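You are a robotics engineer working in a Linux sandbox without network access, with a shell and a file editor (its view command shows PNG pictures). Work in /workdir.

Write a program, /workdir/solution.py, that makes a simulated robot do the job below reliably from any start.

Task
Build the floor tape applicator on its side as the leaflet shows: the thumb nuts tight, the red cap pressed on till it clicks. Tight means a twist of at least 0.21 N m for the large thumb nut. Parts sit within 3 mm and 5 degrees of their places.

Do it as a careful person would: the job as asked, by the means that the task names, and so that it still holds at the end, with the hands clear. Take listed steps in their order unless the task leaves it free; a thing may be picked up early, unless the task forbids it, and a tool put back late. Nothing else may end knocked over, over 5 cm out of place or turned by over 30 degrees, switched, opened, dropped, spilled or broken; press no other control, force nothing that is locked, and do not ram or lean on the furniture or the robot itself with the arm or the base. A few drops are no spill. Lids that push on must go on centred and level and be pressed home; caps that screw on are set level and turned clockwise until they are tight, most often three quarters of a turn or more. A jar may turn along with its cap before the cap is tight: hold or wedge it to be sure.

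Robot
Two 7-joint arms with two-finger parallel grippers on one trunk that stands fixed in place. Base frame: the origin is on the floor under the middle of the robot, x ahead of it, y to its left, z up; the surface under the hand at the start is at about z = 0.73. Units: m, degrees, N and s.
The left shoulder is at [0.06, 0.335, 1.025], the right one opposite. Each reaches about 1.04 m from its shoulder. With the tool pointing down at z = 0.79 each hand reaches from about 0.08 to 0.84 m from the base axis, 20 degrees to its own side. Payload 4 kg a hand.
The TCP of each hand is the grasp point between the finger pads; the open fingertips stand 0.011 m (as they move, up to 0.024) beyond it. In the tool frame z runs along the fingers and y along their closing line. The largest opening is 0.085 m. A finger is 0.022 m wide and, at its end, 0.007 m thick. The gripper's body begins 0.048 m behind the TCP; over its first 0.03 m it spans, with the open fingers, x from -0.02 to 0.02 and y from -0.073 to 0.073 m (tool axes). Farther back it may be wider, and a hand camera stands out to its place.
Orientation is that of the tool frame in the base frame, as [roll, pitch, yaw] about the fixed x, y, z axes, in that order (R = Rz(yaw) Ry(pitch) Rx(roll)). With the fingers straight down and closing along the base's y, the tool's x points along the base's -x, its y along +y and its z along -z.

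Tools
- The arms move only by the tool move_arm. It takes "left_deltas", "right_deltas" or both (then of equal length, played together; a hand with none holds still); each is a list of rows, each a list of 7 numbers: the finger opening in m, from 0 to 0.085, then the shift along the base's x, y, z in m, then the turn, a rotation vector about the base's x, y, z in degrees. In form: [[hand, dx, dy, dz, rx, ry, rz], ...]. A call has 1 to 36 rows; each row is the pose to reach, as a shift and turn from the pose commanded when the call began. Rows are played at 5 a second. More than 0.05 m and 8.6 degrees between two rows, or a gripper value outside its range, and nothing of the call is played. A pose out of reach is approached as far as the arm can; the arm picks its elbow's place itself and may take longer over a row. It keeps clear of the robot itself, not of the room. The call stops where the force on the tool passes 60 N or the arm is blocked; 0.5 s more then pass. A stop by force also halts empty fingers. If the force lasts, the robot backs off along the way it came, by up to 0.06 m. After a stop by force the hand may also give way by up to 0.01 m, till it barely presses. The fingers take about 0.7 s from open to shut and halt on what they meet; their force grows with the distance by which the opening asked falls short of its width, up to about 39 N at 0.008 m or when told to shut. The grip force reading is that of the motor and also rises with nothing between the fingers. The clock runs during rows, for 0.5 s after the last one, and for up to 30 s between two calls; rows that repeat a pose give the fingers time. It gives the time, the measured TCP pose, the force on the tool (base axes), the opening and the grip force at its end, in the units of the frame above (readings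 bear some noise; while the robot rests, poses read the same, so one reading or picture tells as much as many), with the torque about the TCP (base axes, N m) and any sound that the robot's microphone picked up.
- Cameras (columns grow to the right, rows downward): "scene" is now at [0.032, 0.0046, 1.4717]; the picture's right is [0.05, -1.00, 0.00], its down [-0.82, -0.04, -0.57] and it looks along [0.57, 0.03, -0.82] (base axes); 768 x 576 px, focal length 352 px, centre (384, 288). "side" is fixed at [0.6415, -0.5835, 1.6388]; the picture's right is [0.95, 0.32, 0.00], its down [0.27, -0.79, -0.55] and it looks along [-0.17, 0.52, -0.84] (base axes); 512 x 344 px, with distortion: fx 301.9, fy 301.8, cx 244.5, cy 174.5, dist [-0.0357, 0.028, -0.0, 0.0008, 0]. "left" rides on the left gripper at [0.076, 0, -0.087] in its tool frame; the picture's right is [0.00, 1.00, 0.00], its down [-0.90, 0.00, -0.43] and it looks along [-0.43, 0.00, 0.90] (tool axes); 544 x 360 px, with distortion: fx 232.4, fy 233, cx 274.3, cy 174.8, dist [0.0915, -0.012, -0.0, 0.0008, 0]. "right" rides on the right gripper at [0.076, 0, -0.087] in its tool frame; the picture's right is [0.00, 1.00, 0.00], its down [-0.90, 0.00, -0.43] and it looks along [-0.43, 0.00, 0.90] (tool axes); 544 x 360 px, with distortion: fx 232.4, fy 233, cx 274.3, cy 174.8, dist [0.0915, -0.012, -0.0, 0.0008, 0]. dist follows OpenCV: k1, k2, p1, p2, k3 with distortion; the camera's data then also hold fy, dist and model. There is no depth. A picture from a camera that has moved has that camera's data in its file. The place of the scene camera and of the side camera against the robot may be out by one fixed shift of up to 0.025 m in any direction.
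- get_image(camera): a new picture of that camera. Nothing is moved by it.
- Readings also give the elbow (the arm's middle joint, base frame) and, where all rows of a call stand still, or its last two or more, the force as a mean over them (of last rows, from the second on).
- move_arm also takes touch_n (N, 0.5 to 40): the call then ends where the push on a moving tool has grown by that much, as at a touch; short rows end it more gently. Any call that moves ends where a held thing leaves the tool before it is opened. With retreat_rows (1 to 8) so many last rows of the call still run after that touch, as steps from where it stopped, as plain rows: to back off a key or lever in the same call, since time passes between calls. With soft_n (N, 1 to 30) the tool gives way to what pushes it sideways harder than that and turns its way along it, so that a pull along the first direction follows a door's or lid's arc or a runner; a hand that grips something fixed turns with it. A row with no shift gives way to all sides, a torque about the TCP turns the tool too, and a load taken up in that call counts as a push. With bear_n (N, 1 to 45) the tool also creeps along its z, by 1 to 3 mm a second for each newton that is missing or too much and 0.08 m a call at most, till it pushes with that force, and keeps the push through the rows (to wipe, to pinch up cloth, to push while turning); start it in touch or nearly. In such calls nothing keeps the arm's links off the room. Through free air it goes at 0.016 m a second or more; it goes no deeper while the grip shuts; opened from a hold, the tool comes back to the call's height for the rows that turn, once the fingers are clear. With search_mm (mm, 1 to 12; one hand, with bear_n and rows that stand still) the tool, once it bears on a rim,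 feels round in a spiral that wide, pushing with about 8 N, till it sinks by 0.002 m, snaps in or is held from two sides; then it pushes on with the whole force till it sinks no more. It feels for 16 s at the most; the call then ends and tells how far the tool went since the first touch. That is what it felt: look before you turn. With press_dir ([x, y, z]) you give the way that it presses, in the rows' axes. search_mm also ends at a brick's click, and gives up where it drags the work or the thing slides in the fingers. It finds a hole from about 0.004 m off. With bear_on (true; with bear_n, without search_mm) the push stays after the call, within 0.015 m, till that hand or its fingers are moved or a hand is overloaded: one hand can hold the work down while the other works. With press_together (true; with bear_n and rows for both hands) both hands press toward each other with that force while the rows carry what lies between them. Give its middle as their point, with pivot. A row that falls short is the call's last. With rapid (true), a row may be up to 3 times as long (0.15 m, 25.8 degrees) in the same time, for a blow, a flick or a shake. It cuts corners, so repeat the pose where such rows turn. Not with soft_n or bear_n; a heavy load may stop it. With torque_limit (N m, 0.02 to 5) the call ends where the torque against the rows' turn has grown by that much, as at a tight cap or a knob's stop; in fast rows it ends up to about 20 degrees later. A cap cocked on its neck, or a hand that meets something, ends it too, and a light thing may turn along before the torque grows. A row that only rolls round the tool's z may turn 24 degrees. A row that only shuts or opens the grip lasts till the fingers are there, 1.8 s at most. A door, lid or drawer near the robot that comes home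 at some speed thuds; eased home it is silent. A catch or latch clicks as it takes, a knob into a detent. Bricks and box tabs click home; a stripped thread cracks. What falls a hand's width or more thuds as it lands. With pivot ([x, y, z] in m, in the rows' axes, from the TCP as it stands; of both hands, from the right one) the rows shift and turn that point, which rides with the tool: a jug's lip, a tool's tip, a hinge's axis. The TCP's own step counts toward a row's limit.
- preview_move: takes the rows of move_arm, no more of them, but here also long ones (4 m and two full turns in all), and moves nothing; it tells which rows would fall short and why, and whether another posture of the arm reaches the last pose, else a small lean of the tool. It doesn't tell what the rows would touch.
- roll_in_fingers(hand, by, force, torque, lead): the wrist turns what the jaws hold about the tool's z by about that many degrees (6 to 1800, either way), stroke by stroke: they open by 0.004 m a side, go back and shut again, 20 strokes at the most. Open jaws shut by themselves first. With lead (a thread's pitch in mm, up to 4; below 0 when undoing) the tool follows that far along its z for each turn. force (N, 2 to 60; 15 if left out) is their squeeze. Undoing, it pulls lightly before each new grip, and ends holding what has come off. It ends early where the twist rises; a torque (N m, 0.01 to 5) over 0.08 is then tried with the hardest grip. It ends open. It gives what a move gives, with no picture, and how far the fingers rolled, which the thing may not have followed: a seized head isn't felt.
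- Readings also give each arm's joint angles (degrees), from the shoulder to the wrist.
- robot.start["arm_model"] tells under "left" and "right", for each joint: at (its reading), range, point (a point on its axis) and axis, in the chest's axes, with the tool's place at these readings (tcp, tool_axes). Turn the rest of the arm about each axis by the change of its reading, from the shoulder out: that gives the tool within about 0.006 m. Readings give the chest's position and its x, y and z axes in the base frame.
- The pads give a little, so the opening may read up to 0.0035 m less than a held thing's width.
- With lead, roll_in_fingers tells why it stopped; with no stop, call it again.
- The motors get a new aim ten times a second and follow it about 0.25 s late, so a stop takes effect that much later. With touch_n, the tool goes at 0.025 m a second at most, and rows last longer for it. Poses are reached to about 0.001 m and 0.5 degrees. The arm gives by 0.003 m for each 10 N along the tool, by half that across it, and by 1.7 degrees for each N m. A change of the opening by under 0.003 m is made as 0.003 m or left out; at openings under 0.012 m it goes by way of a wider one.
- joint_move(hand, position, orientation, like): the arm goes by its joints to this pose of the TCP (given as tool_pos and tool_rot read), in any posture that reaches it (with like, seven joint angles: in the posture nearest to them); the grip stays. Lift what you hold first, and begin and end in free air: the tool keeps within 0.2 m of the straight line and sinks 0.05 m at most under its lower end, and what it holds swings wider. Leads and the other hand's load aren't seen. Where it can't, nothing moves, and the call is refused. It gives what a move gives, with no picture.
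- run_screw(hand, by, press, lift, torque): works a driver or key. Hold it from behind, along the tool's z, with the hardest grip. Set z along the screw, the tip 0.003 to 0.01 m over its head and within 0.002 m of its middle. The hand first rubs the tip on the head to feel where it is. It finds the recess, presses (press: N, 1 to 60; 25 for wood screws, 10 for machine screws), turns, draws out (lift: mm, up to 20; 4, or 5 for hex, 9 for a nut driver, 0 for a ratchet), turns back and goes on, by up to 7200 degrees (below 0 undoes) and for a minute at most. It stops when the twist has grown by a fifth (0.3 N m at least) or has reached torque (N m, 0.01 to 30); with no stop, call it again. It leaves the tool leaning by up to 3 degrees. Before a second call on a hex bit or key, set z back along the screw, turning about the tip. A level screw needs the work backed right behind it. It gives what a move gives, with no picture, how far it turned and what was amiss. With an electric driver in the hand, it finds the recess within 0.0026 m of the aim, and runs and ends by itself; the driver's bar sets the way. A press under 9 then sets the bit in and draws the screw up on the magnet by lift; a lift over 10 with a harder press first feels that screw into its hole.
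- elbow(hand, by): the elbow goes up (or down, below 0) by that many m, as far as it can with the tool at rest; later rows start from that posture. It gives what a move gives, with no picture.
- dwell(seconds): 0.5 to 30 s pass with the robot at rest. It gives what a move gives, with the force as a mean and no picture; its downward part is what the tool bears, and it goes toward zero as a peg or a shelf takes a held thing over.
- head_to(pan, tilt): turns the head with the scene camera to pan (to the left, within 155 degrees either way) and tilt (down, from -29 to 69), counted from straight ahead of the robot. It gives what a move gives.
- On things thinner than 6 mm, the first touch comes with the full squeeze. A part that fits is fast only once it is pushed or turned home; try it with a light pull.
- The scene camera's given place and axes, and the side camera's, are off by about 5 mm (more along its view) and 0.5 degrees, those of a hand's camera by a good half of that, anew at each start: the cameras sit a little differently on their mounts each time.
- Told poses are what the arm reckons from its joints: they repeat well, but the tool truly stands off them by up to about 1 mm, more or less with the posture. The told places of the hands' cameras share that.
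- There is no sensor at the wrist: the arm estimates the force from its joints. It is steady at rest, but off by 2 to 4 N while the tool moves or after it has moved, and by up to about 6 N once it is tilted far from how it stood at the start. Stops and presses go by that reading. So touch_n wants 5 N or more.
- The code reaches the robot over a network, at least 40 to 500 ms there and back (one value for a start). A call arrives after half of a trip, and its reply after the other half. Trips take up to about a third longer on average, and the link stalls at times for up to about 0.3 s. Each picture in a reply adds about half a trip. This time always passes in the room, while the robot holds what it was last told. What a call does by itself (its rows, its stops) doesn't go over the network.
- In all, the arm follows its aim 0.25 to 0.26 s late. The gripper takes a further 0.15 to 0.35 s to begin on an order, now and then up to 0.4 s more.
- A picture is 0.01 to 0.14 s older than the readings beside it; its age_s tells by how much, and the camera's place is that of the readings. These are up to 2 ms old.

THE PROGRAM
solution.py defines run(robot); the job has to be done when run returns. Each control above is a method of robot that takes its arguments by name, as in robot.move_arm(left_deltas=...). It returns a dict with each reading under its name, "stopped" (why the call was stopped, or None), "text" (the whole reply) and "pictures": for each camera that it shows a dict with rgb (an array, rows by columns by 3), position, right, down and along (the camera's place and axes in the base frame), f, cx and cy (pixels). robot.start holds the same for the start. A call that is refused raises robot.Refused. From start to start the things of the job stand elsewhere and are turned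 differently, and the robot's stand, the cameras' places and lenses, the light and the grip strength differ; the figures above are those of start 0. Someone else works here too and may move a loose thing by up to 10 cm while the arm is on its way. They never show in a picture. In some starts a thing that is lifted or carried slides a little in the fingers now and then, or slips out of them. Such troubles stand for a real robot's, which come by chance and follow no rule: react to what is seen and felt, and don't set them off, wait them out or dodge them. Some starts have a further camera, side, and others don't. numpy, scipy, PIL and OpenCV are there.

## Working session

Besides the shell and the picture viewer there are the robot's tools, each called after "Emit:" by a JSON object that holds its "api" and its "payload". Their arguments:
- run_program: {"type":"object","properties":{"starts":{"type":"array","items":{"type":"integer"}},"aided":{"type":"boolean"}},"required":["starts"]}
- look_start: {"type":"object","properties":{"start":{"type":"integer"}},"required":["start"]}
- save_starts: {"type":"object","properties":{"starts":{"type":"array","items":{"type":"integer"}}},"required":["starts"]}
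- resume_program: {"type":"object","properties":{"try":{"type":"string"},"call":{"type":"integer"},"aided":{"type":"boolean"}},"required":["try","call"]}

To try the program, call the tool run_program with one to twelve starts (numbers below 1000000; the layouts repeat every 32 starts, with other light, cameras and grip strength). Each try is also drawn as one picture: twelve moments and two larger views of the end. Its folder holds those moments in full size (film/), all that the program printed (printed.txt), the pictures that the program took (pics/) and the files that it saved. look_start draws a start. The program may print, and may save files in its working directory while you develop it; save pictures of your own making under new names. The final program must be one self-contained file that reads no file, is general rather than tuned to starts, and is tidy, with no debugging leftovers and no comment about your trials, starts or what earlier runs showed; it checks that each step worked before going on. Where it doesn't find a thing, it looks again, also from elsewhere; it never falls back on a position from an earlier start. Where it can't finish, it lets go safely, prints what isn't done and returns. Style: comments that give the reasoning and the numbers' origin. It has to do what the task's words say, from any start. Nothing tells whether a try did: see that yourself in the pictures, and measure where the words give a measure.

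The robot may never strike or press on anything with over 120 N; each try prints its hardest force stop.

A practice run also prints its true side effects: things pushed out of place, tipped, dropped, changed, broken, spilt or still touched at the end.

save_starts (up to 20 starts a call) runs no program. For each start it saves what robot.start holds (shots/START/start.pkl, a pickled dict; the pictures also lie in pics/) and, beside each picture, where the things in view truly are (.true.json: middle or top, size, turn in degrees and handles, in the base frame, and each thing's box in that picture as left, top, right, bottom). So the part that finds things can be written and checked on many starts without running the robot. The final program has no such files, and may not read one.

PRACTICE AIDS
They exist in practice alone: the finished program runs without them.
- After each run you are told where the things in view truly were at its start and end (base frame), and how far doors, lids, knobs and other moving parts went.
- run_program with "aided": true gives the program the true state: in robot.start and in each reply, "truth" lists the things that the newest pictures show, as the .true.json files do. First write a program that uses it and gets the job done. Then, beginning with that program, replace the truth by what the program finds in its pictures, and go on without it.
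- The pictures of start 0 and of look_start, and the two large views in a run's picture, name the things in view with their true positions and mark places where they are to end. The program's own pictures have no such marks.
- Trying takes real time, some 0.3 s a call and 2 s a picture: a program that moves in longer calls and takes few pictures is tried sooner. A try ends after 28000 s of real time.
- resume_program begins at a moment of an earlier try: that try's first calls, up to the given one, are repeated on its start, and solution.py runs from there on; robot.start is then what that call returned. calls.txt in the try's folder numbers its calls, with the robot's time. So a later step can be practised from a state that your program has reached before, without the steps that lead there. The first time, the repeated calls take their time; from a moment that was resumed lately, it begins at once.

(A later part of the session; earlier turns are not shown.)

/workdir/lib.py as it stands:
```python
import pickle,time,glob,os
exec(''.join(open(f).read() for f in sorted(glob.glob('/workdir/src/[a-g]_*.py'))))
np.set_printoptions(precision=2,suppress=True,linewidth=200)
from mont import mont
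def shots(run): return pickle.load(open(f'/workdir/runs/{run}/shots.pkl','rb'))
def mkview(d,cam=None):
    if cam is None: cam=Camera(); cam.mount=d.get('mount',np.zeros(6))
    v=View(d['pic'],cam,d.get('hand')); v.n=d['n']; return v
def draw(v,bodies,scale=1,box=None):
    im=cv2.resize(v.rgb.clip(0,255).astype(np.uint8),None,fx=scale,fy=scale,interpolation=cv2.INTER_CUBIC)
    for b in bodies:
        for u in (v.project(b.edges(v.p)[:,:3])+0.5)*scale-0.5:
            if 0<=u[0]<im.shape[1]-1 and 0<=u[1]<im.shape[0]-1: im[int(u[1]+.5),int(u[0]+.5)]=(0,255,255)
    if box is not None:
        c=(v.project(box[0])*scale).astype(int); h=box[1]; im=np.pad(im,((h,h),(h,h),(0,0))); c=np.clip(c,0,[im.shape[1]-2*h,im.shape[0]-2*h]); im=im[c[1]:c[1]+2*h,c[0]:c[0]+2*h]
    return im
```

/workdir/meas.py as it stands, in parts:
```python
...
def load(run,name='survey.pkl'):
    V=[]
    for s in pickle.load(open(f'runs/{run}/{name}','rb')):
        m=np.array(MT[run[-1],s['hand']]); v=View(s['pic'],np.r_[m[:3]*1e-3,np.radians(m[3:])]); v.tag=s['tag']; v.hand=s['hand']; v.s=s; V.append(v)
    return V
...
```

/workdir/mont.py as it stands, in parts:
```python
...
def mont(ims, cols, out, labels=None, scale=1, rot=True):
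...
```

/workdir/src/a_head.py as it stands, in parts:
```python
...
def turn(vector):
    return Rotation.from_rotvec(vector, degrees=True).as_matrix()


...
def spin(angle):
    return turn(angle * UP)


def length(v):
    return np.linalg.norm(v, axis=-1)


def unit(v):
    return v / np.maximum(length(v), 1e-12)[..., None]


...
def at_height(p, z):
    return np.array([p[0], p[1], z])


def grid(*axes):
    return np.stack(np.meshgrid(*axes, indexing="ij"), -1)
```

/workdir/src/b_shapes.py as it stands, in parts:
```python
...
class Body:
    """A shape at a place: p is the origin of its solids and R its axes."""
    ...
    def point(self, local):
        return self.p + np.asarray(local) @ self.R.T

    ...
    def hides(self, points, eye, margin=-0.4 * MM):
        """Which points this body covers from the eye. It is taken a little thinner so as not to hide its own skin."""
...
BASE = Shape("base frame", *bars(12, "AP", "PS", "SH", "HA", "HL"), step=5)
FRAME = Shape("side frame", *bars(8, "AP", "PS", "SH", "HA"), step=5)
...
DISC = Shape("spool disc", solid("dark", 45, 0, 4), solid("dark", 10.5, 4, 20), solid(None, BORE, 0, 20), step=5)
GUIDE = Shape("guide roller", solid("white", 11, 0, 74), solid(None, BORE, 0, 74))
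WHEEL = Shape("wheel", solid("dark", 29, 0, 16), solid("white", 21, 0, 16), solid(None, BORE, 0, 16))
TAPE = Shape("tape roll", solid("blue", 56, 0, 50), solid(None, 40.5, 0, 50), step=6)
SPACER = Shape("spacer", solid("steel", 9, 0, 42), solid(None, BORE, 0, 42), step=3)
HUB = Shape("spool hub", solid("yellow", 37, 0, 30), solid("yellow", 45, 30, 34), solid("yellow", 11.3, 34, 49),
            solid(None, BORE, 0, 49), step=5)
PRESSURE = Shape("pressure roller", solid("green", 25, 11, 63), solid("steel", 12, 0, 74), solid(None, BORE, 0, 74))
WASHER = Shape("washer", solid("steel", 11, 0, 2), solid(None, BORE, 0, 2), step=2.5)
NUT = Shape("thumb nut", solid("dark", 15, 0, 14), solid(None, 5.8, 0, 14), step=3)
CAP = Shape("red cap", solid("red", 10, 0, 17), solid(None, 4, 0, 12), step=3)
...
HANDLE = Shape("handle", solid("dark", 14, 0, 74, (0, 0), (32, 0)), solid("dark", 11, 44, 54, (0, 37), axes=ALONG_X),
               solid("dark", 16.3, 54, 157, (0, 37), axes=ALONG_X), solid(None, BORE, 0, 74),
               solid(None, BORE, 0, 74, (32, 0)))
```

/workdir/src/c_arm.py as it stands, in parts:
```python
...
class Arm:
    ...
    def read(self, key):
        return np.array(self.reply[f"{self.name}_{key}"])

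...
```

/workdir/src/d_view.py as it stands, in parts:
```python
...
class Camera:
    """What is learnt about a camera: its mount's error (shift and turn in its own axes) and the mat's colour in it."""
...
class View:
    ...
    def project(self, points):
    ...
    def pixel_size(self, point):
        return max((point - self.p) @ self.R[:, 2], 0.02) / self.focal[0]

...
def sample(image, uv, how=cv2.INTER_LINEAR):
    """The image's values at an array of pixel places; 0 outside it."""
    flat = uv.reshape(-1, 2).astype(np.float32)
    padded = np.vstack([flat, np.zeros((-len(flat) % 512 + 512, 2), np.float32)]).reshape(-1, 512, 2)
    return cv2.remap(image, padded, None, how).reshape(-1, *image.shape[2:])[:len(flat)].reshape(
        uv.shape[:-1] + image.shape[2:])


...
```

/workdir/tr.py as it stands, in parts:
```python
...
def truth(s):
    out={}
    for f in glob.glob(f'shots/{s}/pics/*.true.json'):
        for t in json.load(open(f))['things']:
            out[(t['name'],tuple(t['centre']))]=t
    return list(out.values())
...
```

```bash
cd /workdir; cat tr.py mont.py; ls shots/8 shots/8/pics; python3 -c "
import json
d=json.load(open('shots/8/pics/000_scene.true.json'))
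print(type(d))
for t in (d if isinstance(d,list) else d['things']): print(t)
"
```

```text
import json,glob,sys
def truth(s):
    out={}
    for f in glob.glob(f'shots/{s}/pics/*.true.json'):
        for t in json.load(open(f))['things']:
            out[(t['name'],tuple(t['centre']))]=t
    return list(out.values())
if __name__=='__main__':
    import collections
    D=collections.defaultdict(list)
    for s in range(int(sys.argv[1])):
        for t in truth(s): D[t['name']].append((s,t))
    for n,l in D.items():
        print(n,l[0][1]['size'], set(k for s,t in l for k in t))
        print('   ',' | '.join(f"{s}:{t['centre'][0]:.3f},{t['centre'][1]:.3f},{t['centre'][2]:.3f},y{t['yaw']:.0f}"+(f",T{t['tilt']}" if t['tilt'] else '') for s,t in l))
from PIL import Image, ImageDraw
import numpy as np
def mont(ims, cols, out, labels=None, scale=1, rot=True):
    ims=[Image.fromarray(np.ascontiguousarray(i)) if isinstance(i,np.ndarray) else i for i in ims]
    if rot: ims=[i.rotate(180) for i in ims]
    if scale!=1: ims=[i.resize((int(i.width*scale),int(i.height*scale)),Image.LANCZOS) for i in ims]
    w=max(i.width for i in ims); h=max(i.height for i in ims)
    W=Image.new('RGB',(cols*w,-(-len(ims)//cols)*h))
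    for k,i in enumerate(ims):
        if labels: ImageDraw.Draw(i).text((3,3),str(labels[k]),fill=(255,255,0))
        W.paste(i,(k%cols*w,k//cols*h))
    W.save(out)
shots/8:
pics
start.pkl

shots/8/pics:
000_left.json
000_left.png
000_left.true.json
000_right.json
000_right.png
000_right.true.json
000_scene.json
000_scene.png
000_scene.true.json
000_side.json
000_side.png
000_side.true.json
<class 'dict'>
{'name': 'applicator wheel', 'centre': [0.753, 0.32, 0.748], 'size': [0.058, 0.058, 0.016], 'yaw': -90.0, 'tilt': 0, 'foot_top_z': [0.74, 0.756], 'box': [230, 259, 250, 271]}
{'name': 'applicator wheel', 'centre': [0.792, 0.221, 0.748], 'size': [0.058, 0.058, 0.016], 'yaw': -72.0, 'tilt': 0, 'foot_top_z': [0.74, 0.756], 'box': [263, 244, 282, 258]}
{'name': 'axle spacer', 'centre': [0.741, 0.013, 0.761], 'size': [0.018, 0.018, 0.042], 'yaw': -171.0, 'tilt': 0, 'foot_top_z': [0.74, 0.782], 'box': [334, 245, 341, 257]}
{'name': 'pressure roller', 'centre': [0.541, -0.252, 0.777], 'size': [0.05, 0.05, 0.074], 'yaw': -167.0, 'tilt': 0, 'foot_top_z': [0.74, 0.814], 'box': [426, 272, 446, 297]}
{'name': 'guide roller', 'centre': [0.519, -0.32, 0.777], 'size': [0.022, 0.022, 0.074], 'yaw': -46.0, 'tilt': 0, 'foot_top_z': [0.74, 0.814], 'box': [455, 276, 468, 298]}
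{'name': 'spool disc', 'centre': [0.678, -0.33, 0.75], 'size': [0.09, 0.09, 0.02], 'yaw': -90.0, 'tilt': 0, 'foot_top_z': [0.74, 0.76], 'box': [432, 245, 460, 266]}
{'name': 'blue court tape roll', 'centre': [0.502, -0.441, 0.765], 'size': [0.112, 0.112, 0.05], 'yaw': -42.0, 'tilt': 0, 'foot_top_z': [0.74, 0.79], 'box': [481, 268, 525, 309]}
{'name': 'spool hub', 'centre': [0.678, -0.455, 0.765], 'size': [0.09, 0.09, 0.049], 'yaw': -90.0, 'tilt': 0, 'foot_top_z': [0.74, 0.789], 'box': [470, 234, 499, 258]}
{'name': 'applicator handle', 'centre': [0.673, 0.264, 0.777], 'size': [0.171, 0.034, 0.074], 'yaw': -90.0, 'tilt': 0, 'foot_top_z': [0.74, 0.814], 'box': [218, 265, 285, 290]}
{'name': 'side frame', 'centre': [0.546, 0.245, 0.752], 'size': [0.218, 0.132, 0.008], 'yaw': -90.0, 'tilt': 0, 'foot_top_z': [0.748, 0.756], 'box': [220, 296, 301, 340]}
{'name': 'steel washer', 'centre': [0.768, -0.095, 0.749], 'size': [0.022, 0.022, 0.002], 'yaw': -90.0, 'tilt': 0, 'foot_top_z': [0.748, 0.75]}
{'name': 'steel washer', 'centre': [0.768, -0.15, 0.749], 'size': [0.022, 0.022, 0.002], 'yaw': -90.0, 'tilt': 0, 'foot_top_z': [0.748, 0.75]}
{'name': 'steel washer', 'centre': [0.768, -0.205, 0.749], 'size': [0.022, 0.022, 0.002], 'yaw': -90.0, 'tilt': 0, 'foot_top_z': [0.748, 0.75]}
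{'name': 'large thumb nut', 'centre': [0.736, -0.051, 0.747], 'size': [0.03, 0.03, 0.014], 'yaw': 168.0, 'tilt': 0, 'foot_top_z': [0.74, 0.754], 'box': [353, 248, 363, 257]}
{'name': 'large thumb nut', 'centre': [0.767, -0.318, 0.747], 'size': [0.03, 0.03, 0.014], 'yaw': -45.0, 'tilt': 0, 'foot_top_z': [0.74, 0.754], 'box': [430, 232, 439, 240]}
{'name': 'large thumb nut', 'centre': [0.768, -0.401, 0.747], 'size': [0.03, 0.03, 0.014], 'yaw': -90.0, 'tilt': 0, 'foot_top_z': [0.74, 0.754]}
```

```bash
cd /workdir && cat > t12.py <<'E'
from lib import *
S=shots('012_start8')
ims=[d['pic']['rgb'] for d in S[1:]]
sel=[0,5,6,7,8,9,10,15,16,17,18,19]
rows=[np.hstack([ims[i] for i in sel[k:k+3]]) for k in range(0,12,3)]
cv2.imwrite('v/a.png',np.vstack(rows)[...,::-1])
E
python3 t12.py
```

```text
(no output)
```

View /workdir/v/a.png

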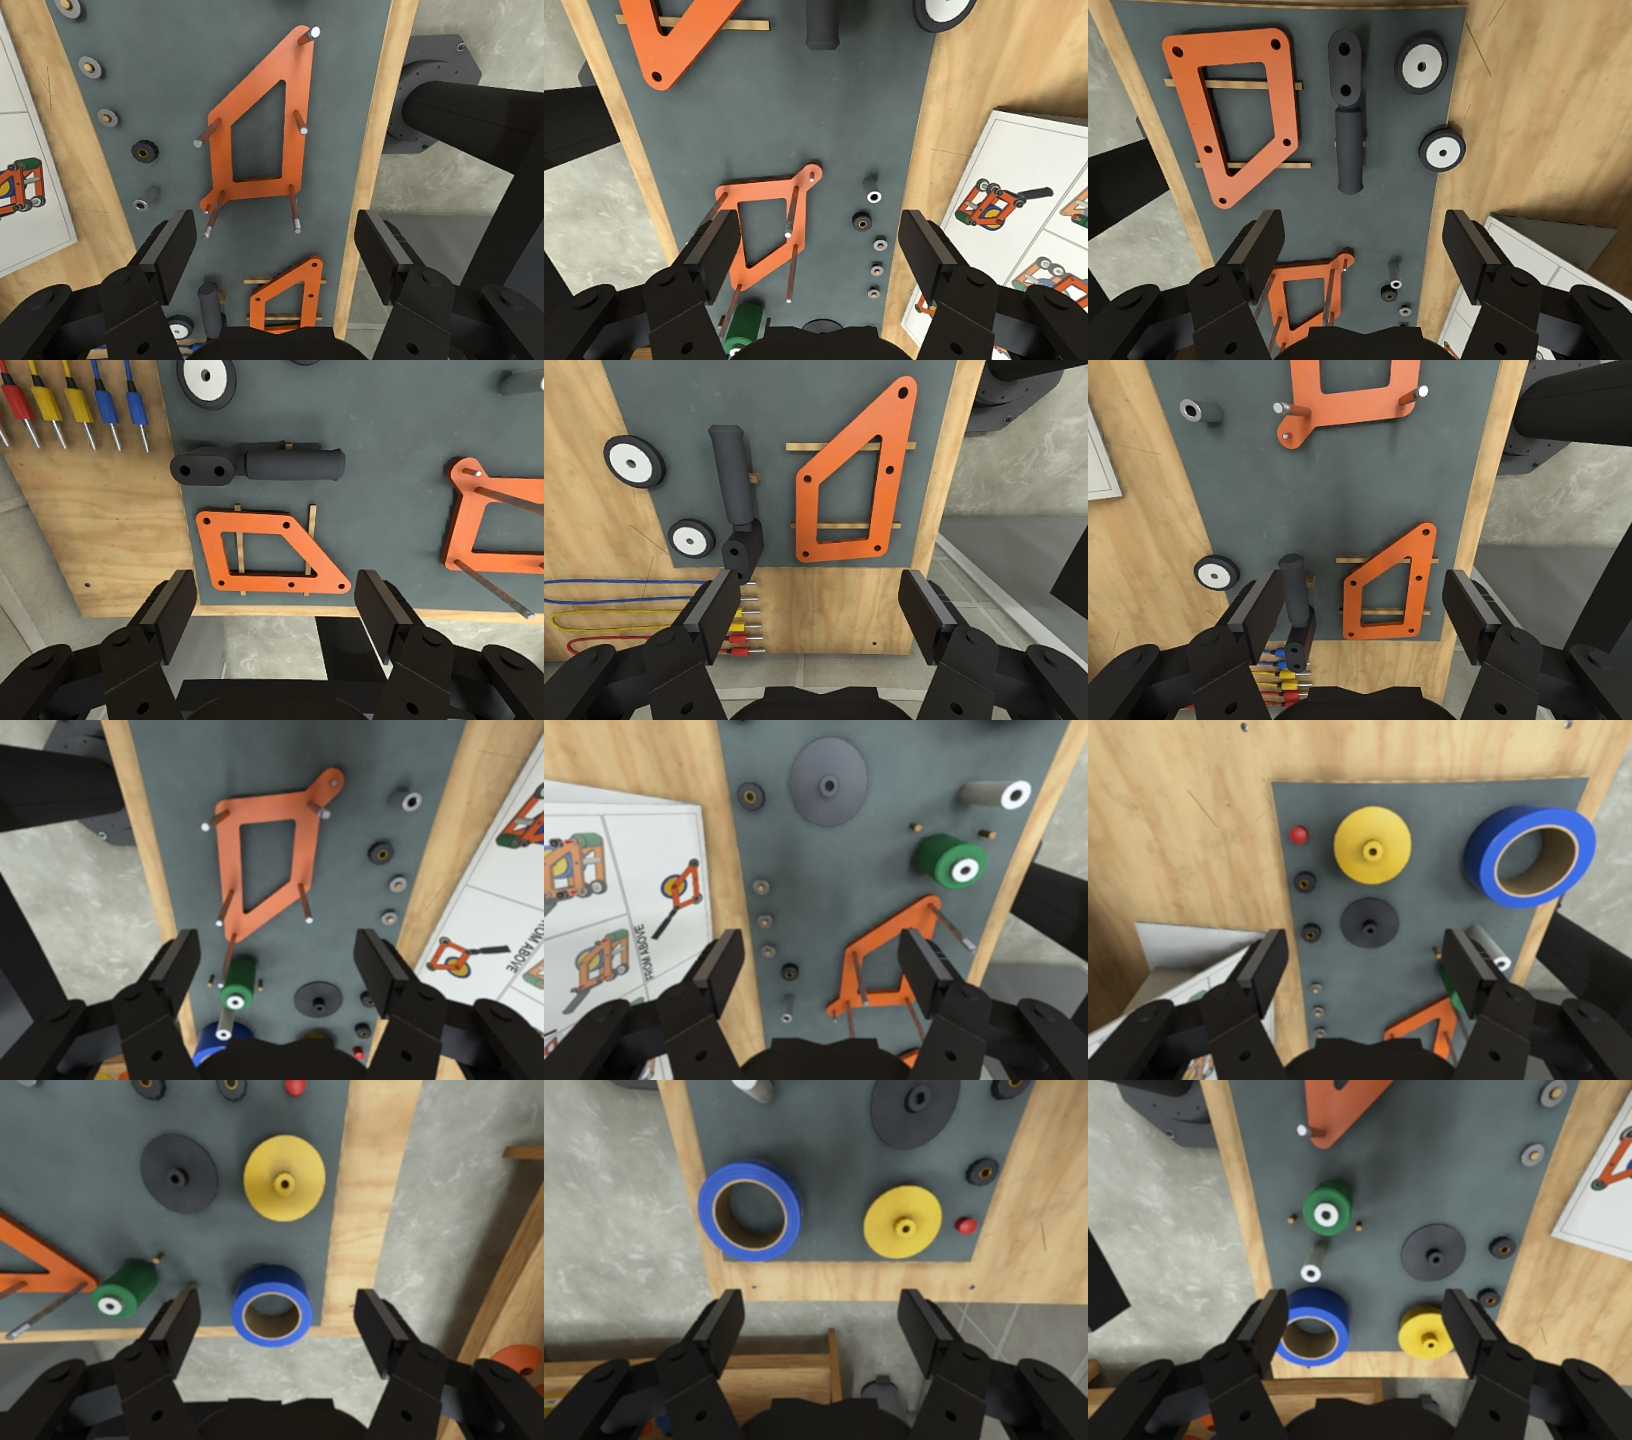

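View /workdir/start0/pics/000_scene.png

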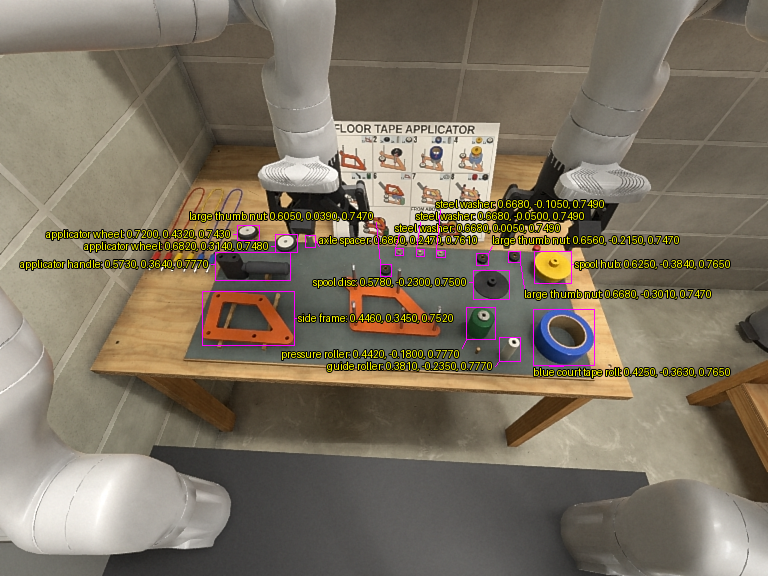

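```bash
cd /workdir && cat > t13.py <<'E'
from tr import truth
import numpy as np, collections
D=collections.defaultdict(list)
for s in range(16):
    T=truth(s)
    sf=[t for t in T if t['name']=='side frame']
    w=[t for t in T if t['name']=='steel washer']
    if sf: A=np.array(sf[0]['centre'][:2])-[0.0075,0.2452]
    else: print('no sf',s); continue
    for t in T:
        c=np.array(t['centre']); u=-(c[1]-A[1])*1e3; v=(c[0]-A[0])*1e3
        D[t['name']].append(f"{s}:{u:.0f},{v:.0f}"+(f",z{c[2]*1e3:.0f}T{t['tilt']}" if t['tilt'] or t['foot_top_z'][0]<0.739 else '')+(f"y{t['yaw']:.0f}" if 'handle' in t['name'] else ''))
    print(s,A.round(3),end='; ')
print()
for n,l in D.items(): print(n,' '.join(l) if n not in('side frame','steel washer') else l[:4])
E
python3 t13.py
```

```text
0 [0.438 0.1  ]; 1 [ 0.438 -0.   ]; 2 [ 0.388 -0.   ]; 3 [ 0.488 -0.   ]; 4 [0.438 0.05 ]; 5 [0.488 0.05 ]; 6 [0.488 0.05 ]; 7 [0.488 0.1  ]; 8 [ 0.539 -0.   ]; 9 [0.388 0.05 ]; 10 [ 0.438 -0.   ]; 11 [0.488 0.05 ]; 12 [0.488 0.1  ]; 13 [ 0.438 -0.   ]; 14 [0.438 0.05 ]; 15 [0.438 0.15 ]; 
applicator wheel 0:-332,282,z743T12 0:-214,244 1:-322,247 1:-230,215 2:-320,214 2:-230,214 3:-321,274,z745T15 3:-205,266,z747T21 4:-46,207 4:-239,230 5:-320,214 5:-234,286,z743T11 6:-320,214 6:-220,250 7:-316,274,z745T15 7:-201,280,z744T13 8:-320,214 8:-221,253 9:-320,214 9:-225,254 10:-325,276,z744T14 10:-208,288,z743T11 11:-320,214 11:-232,292,z738T0 12:-320,214 12:-225,236 13:-334,225 13:-177,228 14:-77,236 14:-236,272,z745T16 15:-318,198 15:-230,215
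axle spacer 0:-147,248 1:31,192 2:28,209 3:-148,246 4:-152,246 5:-143,217 6:-153,284,z738T90 7:-114,196 8:-13,202 9:-112,254 10:-13,213 11:-39,258 12:-77,236 13:-95,221 14:10,231 15:24,198
pressure roller 0:280,4 1:315,14 2:253,-12 3:308,17 4:285,34 5:246,-29 6:236,44 7:285,35 8:252,2 9:245,45 10:285,-3 11:253,48 12:324,-33 13:241,40 14:240,45 15:327,39
guide roller 0:335,-57 1:141,-56 2:333,-22 3:157,-47 4:230,-52 5:225,34 6:185,-54 7:278,-29 8:320,-20 9:342,-26 10:230,87 11:173,-50 12:391,-14 13:295,-38 14:195,-57 15:324,-18
spool disc 0:330,139 1:330,139 2:330,140 3:330,140 4:334,128 5:330,140 6:330,140 7:330,140 8:330,139 9:330,140 10:330,139 11:330,140 12:330,140 13:330,139 14:330,139 15:330,139
blue court tape roll 0:463,-14 1:490,-10 2:513,-38 3:501,-9 4:416,-47 5:479,-40 6:358,-15 7:505,-13 8:441,-37 9:517,-37 10:398,-25 11:449,-37 12:512,-3 13:496,-57 14:463,-56 15:452,-43
spool hub 0:484,186 1:455,139 2:455,140 3:455,140 4:455,139 5:479,134 6:455,140 7:455,140 8:455,139 9:455,140 10:442,118 11:442,138 12:455,140 13:455,139 14:443,125 15:455,139
applicator handle 0:-264,134y-90 1:-264,134y-90 2:-264,134y-90 3:-264,134y-90 4:-264,134y-90 5:-264,134y-90 6:-263,134y-90 7:-264,134y-90 8:-264,134y-90 9:-264,134y-90 10:-263,134y-90 11:-264,134y-90 12:-264,134y-90 13:-264,134y-90 14:-350,115,z764T5y-96 15:-264,134y-90
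side frame ['0:-245,8', '1:-245,8', '2:-245,8', '3:-245,8']
steel washer ['0:95,230', '0:150,230', '0:205,230', '1:95,230']
large thumb nut 0:61,166 0:315,218 0:401,230 1:75,169 1:307,234 1:381,255 2:160,171 2:338,229 2:462,256 3:-36,242 3:338,229 3:401,229 4:253,246 4:337,215 4:401,230 5:386,290,z737T0 5:339,-96 5:339,229 6:251,238 6:338,229 6:399,266,z744T36 7:162,171 7:338,229 7:401,229 8:51,197 8:318,228 8:401,229 9:175,182 9:338,229 9:479,215 10:46,237 10:338,230 10:382,270,z743T26 11:398,284,z737T0 11:338,229 11:401,229 12:462,292,z737T0 12:314,236 12:401,229 13:143,170 13:347,257 13:401,230 14:212,176 14:338,230 14:425,229 15:201,172 15:338,230 15:418,238
spool cap 5:446,223
```

```bash
cd /workdir && cat >> lib.py <<'E'
import json
from tr import truth as _truth
NAMES={'applicator wheel':WHEEL,'axle spacer':SPACER,'pressure roller':PRESSURE,'guide roller':GUIDE,'spool disc':DISC,'blue court tape roll':TAPE,'spool hub':HUB,'applicator handle':HANDLE,'side frame':FRAME,'steel washer':WASHER,'large thumb nut':NUT,'spool cap':CAP}
def tbody(t):
    sh=NAMES.get(t['name'])
    if sh is None: return None
    R=spin(t['yaw'])
    if t.get('tilt'): R=turn([0,t['tilt'],0])@R
    return Body(sh,np.array(t['centre'])-R@sh.middle,R)
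def tbodies(s):
    T=_truth(s); out=[b for b in map(tbody,T) if b]
    sf=[b for b in out if b.shape is FRAME][0]
    return out+[Body(BASE,at_height(sf.p+[0,-0.1552,0],0.74),spin(-90))]
RUNS={s:f'011_start{s}' for s in (1,2,4,5,6,7,10,14,11)}; RUNS.update({8:'012_start8',9:'012_start9'})
def survey_views(s):
    S=shots(RUNS[s]); out={}
    for h in('left','right'):
        L=[d for d in S if d['cam']==h]
        if len(L)<6: continue
        c=Camera(); c.mount=L[-1]['mount']; out[h]=[mkview(d,c) for d in L]
    return out
E
cat > t14.py <<'E'
from lib import *
for s in (8,9,11):
    V=survey_views(s); B=tbodies(s); print(s,[ (b.shape.name,(b.p*1e3).round(0)) for b in B if b.shape in(BASE,FRAME,CAP,HANDLE)], shots(RUNS[s])[3]['truth'] is not None)
V=survey_views(9); B=tbodies(9)
mont([draw(v,B) for v in V['left'][5:8]+V['right'][5:8]],3,'v/a.png',rot=False)
E
python3 t14.py; cat runs/012_start9/printed.txt
```

```text
8 [('handle', array([673., 336., 740.])), ('side frame', array([498., 330., 748.])), ('base frame', array([498., 175., 740.]))] True
9 [('handle', array([523., 386., 740.])), ('side frame', array([348., 380., 748.])), ('base frame', array([348., 225., 740.]))] True
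11 [('handle', array([623., 386., 740.])), ('side frame', array([448., 380., 748.])), ('base frame', array([448., 225., 740.]))] True
left [387.9  49.  738.8] -89.65 [-2.4  0.2  5.2 -0.1  0.1 -0.1] 0.91 27.4
right [388.1  48.5 738.7] -90.02 [ 0.8 -1.4  3.4  0.1  0.2  0.2] 0.93 56.7
```

View /workdir/v/a.png

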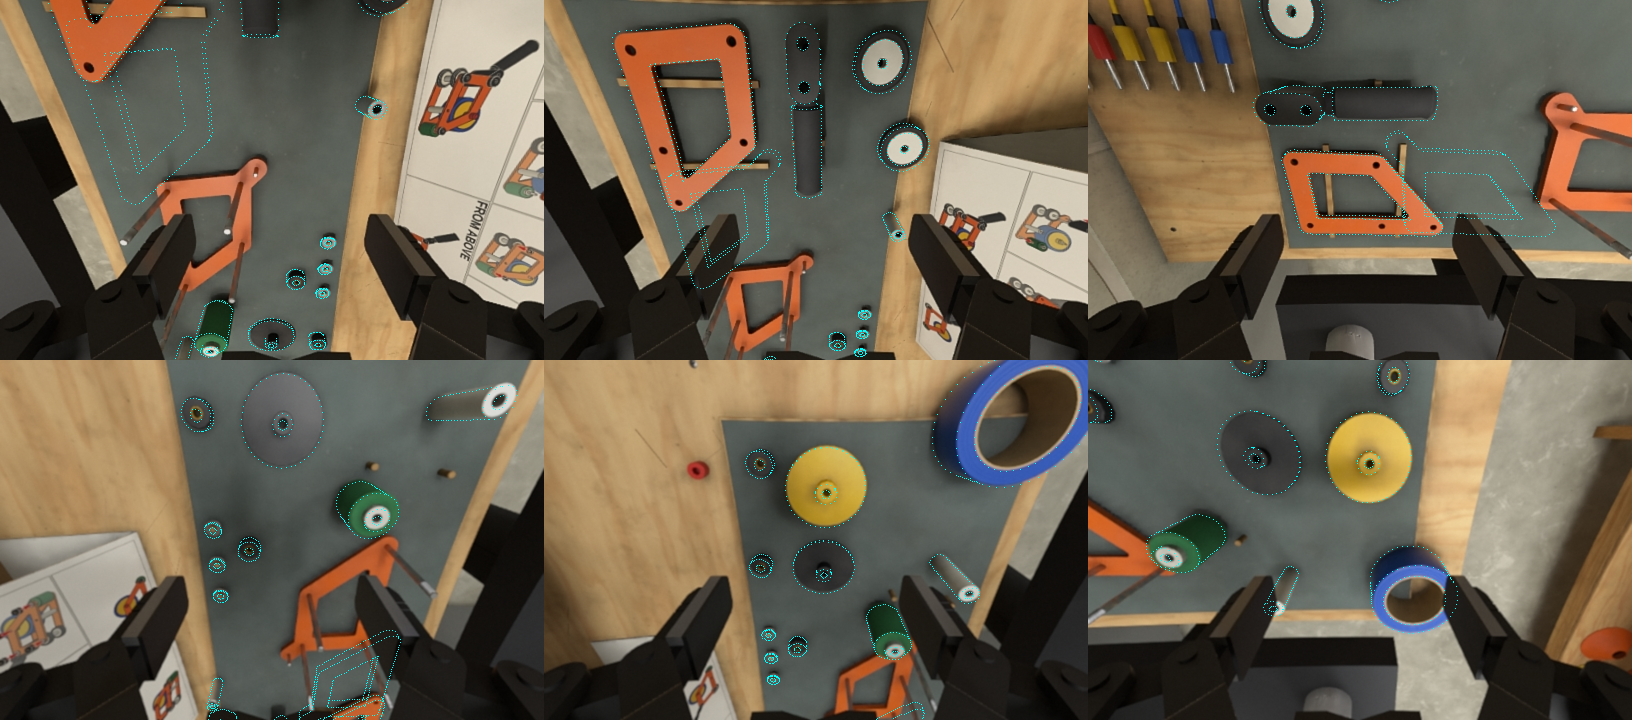

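```bash
cd /workdir && python3 - <<'E'
s=open('lib.py').read()
a=s.index('def tbodies'); b=s.index('RUNS=')
s=s[:a]+'''def tthings(s):
    T=[]
    for d in shots(RUNS[s])[::-1]:
        for t in d['truth'] or []:
            if not any(o['name']==t['name'] and length(np.array(o['centre'])-t['centre'])<0.02 for o in T): T.append(t)
    for t in _truth(s):
        if not any(o['name']==t['name'] and length(np.array(o['centre'])-t['centre'])<0.02 for o in T): T.append(t)
    return T
def tbodies(s):
    out=[b for b in map(tbody,tthings(s)) if b]
    sf=[b for b in out if b.shape is FRAME][0]
    return out+[Body(BASE,at_height(sf.middle-[0.0075,0.2452,0],0.74),spin(-90))]
'''+s[b:]
open('lib.py','w').write(s)
E
cat > t15.py <<'E'
from lib import *
import collections
D=collections.defaultdict(list)
for s in RUNS:
    V=survey_views(s); B=tbodies(s); base=B[-1]
    print(s,len(B),[(t['name'],t['centre'],t['tilt']) for t in tthings(s) if t['name'] not in NAMES or t['name']=='spool cap' or (t['tilt'] and 'tape' in t['name'])])
    for h,views in V.items():
        ms=[]
        for v in views:
            lg=np.log(v.rgb+4)
            pts=base.point(grid(np.arange(-0.34,0.48,0.01),np.arange(-0.07,0.24,0.01),[0.]).reshape(-1,3))
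            for b in B: pts=pts[~b.hides(pts,v.p,0.004)]
            uv=v.project(pts); ok=sample(v.free,uv,cv2.INTER_NEAREST)>0
            c=sample(lg,uv[ok]); ms.append(np.median(c,0)); v.matc=c
        m=np.median(ms[:5],0); print('  ',h,np.exp(m).round(0),(np.array(ms)-m).mean(1).round(2))
        for v in views:
            lg=np.log(v.rgb+4)-m
            D['mat'].append(v.matc-m)
            pts=base.point(np.vstack([grid(np.arange(-0.34,0.48,0.01),[0.275,0.285],[-0.01]).reshape(-1,3)]))
            pts=pts[(abs(pts[:,1])>0.35)]
            for b in B: pts=pts[~b.hides(pts,v.p,0.004)]
            uv=v.project(pts); ok=sample(v.free,uv,cv2.INTER_NEAREST)>0
            if ok.any(): D['wood'].append(sample(lg,uv[ok]))
            for b in B:
                sk=b.shape.skin; pts=b.point(sk[:,:3]); n=sk[:,3:6]@b.R.T
                facing=(unit(v.p-pts)*n).sum(1); ok=facing>0.35
                for o in B: ok&=~o.hides(pts,v.p,-0.0004 if o is b else 0.003)
                uv=v.project(pts); ok&=sample(v.free,uv,cv2.INTER_NEAREST)>0
                if v.pixel_size(b.middle)>0.0016: continue
                for i,so in enumerate(b.shape.solids):
                    for nm,f in(('top',n[:,2]>0.8),('side',n[:,2]<=0.8)):
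                        k=ok&f&(sk[:,6]==i)
                        if k.any(): D[(b.shape.name,i if b.shape not in(BASE,FRAME) else 0,so.colour,nm)].append(sample(lg,uv[k]))
T=np.array([[1/3,1/3,1/3],[1,-1,0],[0,-1,1]])
for k in D:
    c=np.vstack(D[k])@T.T; D[k]=c
    print(k,len(c),*[np.percentile(c[:,i],[5,25,50,75,95]) for i in range(3)])
pickle.dump(dict(D),open('v/col.pkl','wb'))
E
python3 t15.py
```

```text
1 17 []
   left [125. 137. 129.] [-0.04 -0.09  0.06  0.    0.01  0.01 -0.08 -0.   -0.06  0.01]
2 17 []
   left [106. 113. 103.] [-0.06  0.01  0.07 -0.02  0.    0.04 -0.02 -0.08 -0.12  0.06]
4 17 []
   left [85. 91. 84.] [-0.01  0.    0.04 -0.04  0.04  0.01  0.    0.02 -0.01  0.03]
5 18 [('spool cap', [0.712, -0.396, 0.749], 0), ('applicator chassis', [0.547, -0.023, 0.796], 0), ('blue plug', [0.663, 0.454, 0.737], 90)]
   left [117. 121. 111.] [-0.01 -0.06  0.07  0.    0.04  0.09  0.09 -0.01 -0.06  0.11]
6 17 []
   left [93. 98. 90.] [-0.05  0.    0.13 -0.09  0.    0.01 -0.02  0.04 -0.04 -0.02]
7 17 []
   left [ 98. 100.  91.] [-0.05 -0.12  0.05  0.    0.1   0.    0.07  0.    0.03  0.02]
10 17 []
   left [90. 95. 90.] [-0.06 -0.07  0.03  0.01  0.   -0.03 -0.08  0.14 -0.03 -0.01]
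14 18 [('spool cap', [0.668, -0.415, 0.749], 0)]
   left [110. 114. 105.] [ 0.   -0.01 -0.04  0.01  0.03  0.03 -0.01  0.11  0.01 -0.04]
11 17 []
   left [100. 102.  94.] [-0.06 -0.12  0.04  0.    0.06  0.07  0.07  0.11 -0.05 -0.07]
   right [106. 107.  97.] [-0.03  0.16  0.03  0.   -0.08  0.05  0.02 -0.03  0.01  0.04]
8 17 []
   left [ 98. 108. 105.] [-0.09 -0.06  0.04  0.    0.02  0.09 -0.08  0.09 -0.01 -0.04]
   right [ 94. 106. 106.] [ 0.05  0.08  0.   -0.04 -0.04 -0.03  0.02 -0.03 -0.16  0.04]
9 17 []
   left [93. 98. 89.] [-0.06 -0.02  0.06  0.05  0.    0.03 -0.    0.08 -0.01 -0.04]
   right [ 95. 102.  96.] [-0.03  0.11  0.   -0.05  0.   -0.09 -0.13 -0.03 -0.01 -0.04]
mat 108724 [-0.36 -0.11 -0.    0.07  0.16] [-0.03 -0.01 -0.    0.01  0.04] [-0.03 -0.01  0.    0.01  0.01]
('spacer', 0, 'steel', 'top') 1597 [-0.29  0.14  0.32  0.46  0.74] [0.05 0.08 0.1  0.12 0.18] [-0.13 -0.02  0.    0.02  0.06]
('spacer', 0, 'steel', 'side') 4067 [-0.47 -0.3  -0.22 -0.12  0.2 ] [-0.03 -0.01  0.01  0.05  0.22] [-0.2  -0.03 -0.01  0.    0.02]
('spacer', 1, None, 'top') 919 [-2.15 -1.39 -1.07 -0.66  0.15] [0.   0.05 0.08 0.11 0.19] [-0.18 -0.05 -0.    0.03  0.05]
('guide roller', 0, 'white', 'top') 777 [0.48 0.7  0.8  0.89 0.95] [0.02 0.04 0.07 0.08 0.09] [-0.    0.01  0.03  0.05  0.07]
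('guide roller', 1, None, 'top') 166 [-0.89 -0.65 -0.52 -0.35  0.29] [0.07 0.09 0.1  0.12 0.14] [-0.16 -0.1  -0.07 -0.05  0.  ]
('washer', 0, 'steel', 'top') 8231 [-0.04  0.2   0.29  0.36  0.47] [0.05 0.08 0.09 0.11 0.19] [-0.14 -0.01  0.01  0.03  0.04]
('washer', 0, 'steel', 'side') 1070 [-0.79 -0.43 -0.24 -0.06  0.22] [0.   0.03 0.05 0.07 0.1 ] [-0.05 -0.01  0.01  0.02  0.04]
('washer', 1, None, 'top') 2596 [-0.74 -0.24  0.06  0.28  0.46] [0.17 0.23 0.26 0.28 0.34] [-0.51 -0.35 -0.3  -0.25 -0.11]
('thumb nut', 0, 'dark', 'top') 5028 [-0.75 -0.56 -0.44 -0.33 -0.1 ] [0.02 0.06 0.08 0.12 0.23] [-0.3  -0.02  0.03  0.05  0.07]
('thumb nut', 0, 'dark', 'side') 1987 [-1.65 -1.36 -1.09 -0.72 -0.2 ] [-0.05 -0.01  0.01  0.05  0.24] [-0.2  -0.01  0.01  0.03  0.06]
('thumb nut', 1, None, 'top') 1101 [-2.01 -1.39 -0.74 -0.38 -0.05] [0.17 0.25 0.3  0.38 0.55] [-1.78 -1.27 -0.71 -0.45 -0.25]
('base frame', 0, 'orange', 'top') 59003 [-0.45 -0.14  0.14  0.33  0.44] [0.46 0.59 0.67 0.77 0.82] [-0.72 -0.57 -0.39 -0.29 -0.19]
('base frame', 0, 'orange', 'side') 5497 [-1.27 -1.   -0.79 -0.55 -0.12] [0.15 0.4  0.65 0.8  0.97] [-1.17 -0.64 -0.38 -0.17 -0.03]
('guide roller', 0, 'white', 'side') 2896 [-0.61 -0.29 -0.12  0.01  0.27] [0.05 0.09 0.11 0.18 0.26] [-0.14 -0.12 -0.1  -0.08 -0.03]
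('pressure roller', 0, 'green', 'top') 3609 [-0.61 -0.26 -0.1  -0.    0.1 ] [-0.64 -0.6  -0.57 -0.53 -0.27] [-0.45 -0.39 -0.37 -0.35 -0.24]
('pressure roller', 0, 'green', 'side') 6523 [-1.28 -1.14 -1.06 -0.96 -0.72] [-0.67 -0.61 -0.57 -0.52 -0.42] [-0.56 -0.53 -0.51 -0.48 -0.4 ]
('pressure roller', 1, 'steel', 'top') 892 [0.45 0.72 0.82 0.89 0.95] [-0.01  0.03  0.06  0.07  0.09] [-0.05 -0.    0.02  0.03  0.06]
('pressure roller', 1, 'steel', 'side') 630 [-0.7  -0.45 -0.21 -0.05  0.32] [-0.56 -0.47 -0.22 -0.03  0.06] [-0.38 -0.35 -0.31 -0.18 -0.03]
('spool disc', 0, 'dark', 'top') 6777 [-0.61 -0.46 -0.36 -0.2   0.11] [0.05 0.06 0.07 0.08 0.1 ] [0.02 0.04 0.05 0.06 0.07]
('spool disc', 0, 'dark', 'side') 366 [-1.62 -1.1  -0.76 -0.48 -0.24] [-0.06 -0.02 -0.    0.02  0.06] [-0.07 -0.02  0.01  0.02  0.03]
('side frame', 0, 'orange', 'top') 32718 [-0.29 -0.02  0.12  0.25  0.41] [0.51 0.63 0.72 0.77 0.82] [-0.83 -0.67 -0.55 -0.4  -0.24]
('side frame', 0, 'orange', 'side') 3631 [-1.5  -1.16 -0.89 -0.61 -0.2 ] [0.54 0.73 0.82 0.92 1.09] [-1.42 -0.98 -0.7  -0.5  -0.29]
('spool disc', 1, 'dark', 'side') 252 [-2.32 -2.01 -1.68 -1.23 -0.74] [0.03 0.07 0.09 0.11 0.18] [-0.08 -0.01  0.03  0.06  0.1 ]
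('wheel', 0, 'dark', 'top') 5248 [-0.89 -0.63 -0.51 -0.37  0.21] [0.02 0.06 0.08 0.11 0.25] [-0.26 -0.02  0.02  0.04  0.06]
('wheel', 1, 'white', 'top') 6492 [0.53 0.66 0.72 0.78 0.84] [0.05 0.06 0.07 0.08 0.09] [-0.02 -0.01  0.    0.01  0.03]
('handle', 2, 'dark', 'top') 5727 [-0.71 -0.55 -0.44 -0.34 -0.24] [0.03 0.05 0.06 0.07 0.08] [0.03 0.05 0.06 0.07 0.09]
('handle', 2, 'dark', 'side') 5254 [-1.04 -0.78 -0.63 -0.45 -0.27] [0.02 0.05 0.06 0.08 0.11] [-0.02  0.02  0.05  0.06  0.08]
('wheel', 2, None, 'top') 405 [-1.57 -0.63 -0.2   0.04  0.31] [0.05 0.07 0.08 0.1  0.13] [-0.16 -0.08 -0.03 -0.02 -0.  ]
('handle', 0, 'dark', 'top') 3740 [-0.92 -0.75 -0.65 -0.53 -0.28] [0.05 0.07 0.08 0.09 0.13] [-0.06 -0.    0.02  0.04  0.06]
('handle', 1, 'dark', 'top') 234 [-1.33 -1.   -0.85 -0.67 -0.52] [0.03 0.05 0.06 0.07 0.1 ] [0.03 0.05 0.07 0.08 0.1 ]
('handle', 1, 'dark', 'side') 284 [-1.53 -1.15 -0.91 -0.68 -0.51] [0.03 0.05 0.07 0.08 0.12] [-0.02  0.03  0.05  0.07  0.09]
('handle', 3, None, 'top') 171 [-3.1  -2.74 -2.09 -1.71 -1.  ] [0.   0.06 0.09 0.13 0.24] [-0.21 -0.09 -0.03  0.03  0.09]
('handle', 4, None, 'top') 251 [-2.92 -2.36 -2.03 -1.72 -1.14] [-0.01  0.05  0.09  0.14  0.27] [-0.17 -0.07 -0.    0.04  0.09]
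('wheel', 0, 'dark', 'side') 2988 [-1.32 -0.99 -0.77 -0.52 -0.26] [-0.01  0.03  0.07  0.09  0.25] [-0.26 -0.01  0.02  0.04  0.06]
('handle', 0, 'dark', 'side') 1516 [-1.47 -1.25 -1.14 -1.03 -0.82] [0.01 0.07 0.11 0.17 0.28] [-0.11 -0.01  0.02  0.04  0.08]
('pressure roller', 2, None, 'top') 198 [-1.01 -0.79 -0.55 -0.14  0.52] [0.07 0.08 0.1  0.12 0.16] [-0.2  -0.13 -0.08 -0.03  0.01]
('tape roll', 0, 'blue', 'side') 1013 [-1.35 -1.1  -0.94 -0.77 -0.37] [-0.61 -0.5  -0.38 -0.24  0.05] [0.23 0.52 0.63 0.7  0.77]
('spool disc', 1, 'dark', 'top') 242 [-0.63 -0.47 -0.4  -0.23  0.14] [0.05 0.07 0.07 0.08 0.09] [0.03 0.04 0.05 0.06 0.07]
('spool disc', 2, None, 'top') 123 [-2.97 -2.42 -1.77 -1.01 -0.73] [-0.03  0.01  0.06  0.12  0.29] [-0.12  0.    0.04  0.06  0.09]
wood 276 [0.31 0.4  0.48 0.56 0.62] [0.23 0.24 0.25 0.26 0.29] [-0.35 -0.32 -0.29 -0.28 -0.27]
('tape roll', 0, 'blue', 'top') 1433 [0.04 0.13 0.19 0.25 0.35] [-0.41 -0.36 -0.29 -0.23 -0.09] [0.47 0.61 0.65 0.69 0.72]
('tape roll', 1, None, 'top') 1994 [-0.98 -0.73 -0.49 -0.18  0.38] [0.   0.11 0.27 0.31 0.36] [-0.5  -0.41 -0.31 -0.04  0.02]
('spacer', 1, None, 'side') 54 [-1.99 -1.24 -0.72 -0.56 -0.15] [0.12 0.16 0.2  0.29 0.45] [-0.52 -0.26 -0.12 -0.05 -0.  ]
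('spool hub', 1, 'yellow', 'top') 3071 [0.06 0.29 0.4  0.47 0.54] [0.15 0.21 0.24 0.27 0.3 ] [-1.18 -1.   -0.9  -0.79 -0.63]
('spool hub', 2, 'yellow', 'top') 288 [-0.51  0.12  0.3   0.42  0.49] [0.17 0.22 0.25 0.27 0.33] [-1.78 -1.07 -0.98 -0.9  -0.78]
('spool hub', 3, None, 'top') 72 [-1.7  -1.49 -1.36 -1.11 -0.27] [0.29 0.39 0.45 0.5  0.61] [-2.69 -2.44 -2.31 -2.02 -1.47]
('spool hub', 2, 'yellow', 'side') 92 [-1.06 -0.87 -0.63 -0.28  0.11] [0.3  0.37 0.4  0.45 0.51] [-3.12 -2.87 -2.33 -1.8  -1.28]
('spool hub', 0, 'yellow', 'side') 195 [-1.42 -1.12 -0.95 -0.67 -0.42] [0.1  0.23 0.31 0.34 0.37] [-2.21 -1.54 -1.16 -0.56 -0.12]
('spool hub', 1, 'yellow', 'side') 36 [-1.12 -0.72 -0.23  0.03  0.17] [0.23 0.25 0.27 0.31 0.36] [-2.39 -1.82 -1.38 -1.14 -0.84]
```

```bash
cd /workdir && cat > t16.py <<'E'
from lib import *
ims=[];lab=[]
def crop(v,p,h=22,sc=6):
    c=v.project(p).astype(int); im=np.pad(v.rgb,((h,h),(h,h),(0,0)))[c[1]:c[1]+2*h,c[0]:c[0]+2*h].astype(np.uint8)
    return cv2.resize(im,None,fx=sc,fy=sc,interpolation=cv2.INTER_CUBIC)
def best(V,p,n):
    L=[v for h in V for v in V[h] if sample(v.free,v.project(p[None]+np.array([[0.015,0,0],[-0.015,0,0],[0,0.015,0],[0,-0.015,0]])),cv2.INTER_NEAREST).all()]
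    return sorted(L,key=lambda v:v.pixel_size(p))[:n]
for s,sh,n in((6,SPACER,3),(8,SPACER,3),(1,SPACER,2),(10,SPACER,2),(11,SPACER,2)):
    V=survey_views(s); b=[b for b in tbodies(s) if b.shape is sh][0]
    for v in best(V,b.middle,n): ims.append(crop(v,b.middle)); lab.append(f'{s} {v.pixel_size(b.middle)*1e3:.1f}')
T=np.array([[1/3,1/3,1/3],[1,-1,0],[0,-1,1]])
for s in(8,9,11):
    V=survey_views(s); v=V['right'][6]; lg=np.log(v.rgb+4); r=cv2.GaussianBlur((lg[...,0]-lg[...,1]>0.75)*(lg[...,2]-lg[...,1]>-0.25)*1.0,(0,0),3); r[200:]=0
    y,x=np.unravel_index(r.argmax(),r.shape); d=v.R@np.array([*( (np.array([x,y])-v.centre)/v.focal),1]); p=v.p+d*(0.75-v.p[2])/d[2]; print(s,p*1e3)
    m=np.log(np.median(V['right'][0].rgb[100:140,150:180].reshape(-1,3),0)+4)
    for v in best(V,p,2):
        ims.append(crop(v,p)); lab.append(f'{s} {v.pixel_size(p)*1e3:.1f}')
        c=v.project(p).astype(int); print(((np.log(v.rgb[c[1],c[0]-8:c[0]+9:2]+4)-m)@T.T).T)
mont(ims,6,'v/a.png',lab,rot=False)
E
python3 t16.py
```

```text
8 [ 772.02 -466.32  750.  ]
[[-0.31 -0.27 -0.45 -0.39 -0.23 -0.06  0.06  0.07 -0.01]
 [ 0.12  0.66  1.26  1.27  1.12  0.97  0.88  0.87  0.94]
 [ 0.02 -0.01 -0.12 -0.11 -0.04 -0.02  0.01  0.01 -0.  ]]
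[[-0.28  0.1   0.16  0.13  0.02 -0.13 -0.28 -0.35 -0.18]
 [ 0.95  0.82  0.8   0.85  0.98  1.14  1.27  1.28  0.77]
 [-0.04 -0.    0.02  0.02 -0.   -0.03 -0.1  -0.12 -0.03]]
9 [ 677.39 -422.02  750.  ]
[[ 0.08 -0.16 -0.3  -1.48 -1.65 -0.6  -0.27 -0.13 -0.14]
 [ 0.74  1.23  1.3   2.12  2.1   1.23  1.2   1.21  1.13]
 [-0.26 -0.12 -0.08 -0.35 -0.3  -0.04 -0.03 -0.06 -0.07]]
[[-0.06 -0.02 -0.11 -0.64 -0.52 -0.2  -0.03  0.29  0.58]
 [ 1.15  1.29  1.29  1.59  1.47  1.29  1.16  0.75  0.4 ]
 [-0.15 -0.1  -0.1  -0.16 -0.13 -0.13 -0.2  -0.26 -0.27]]
11 [ 917.34 -533.31  750.  ]
```

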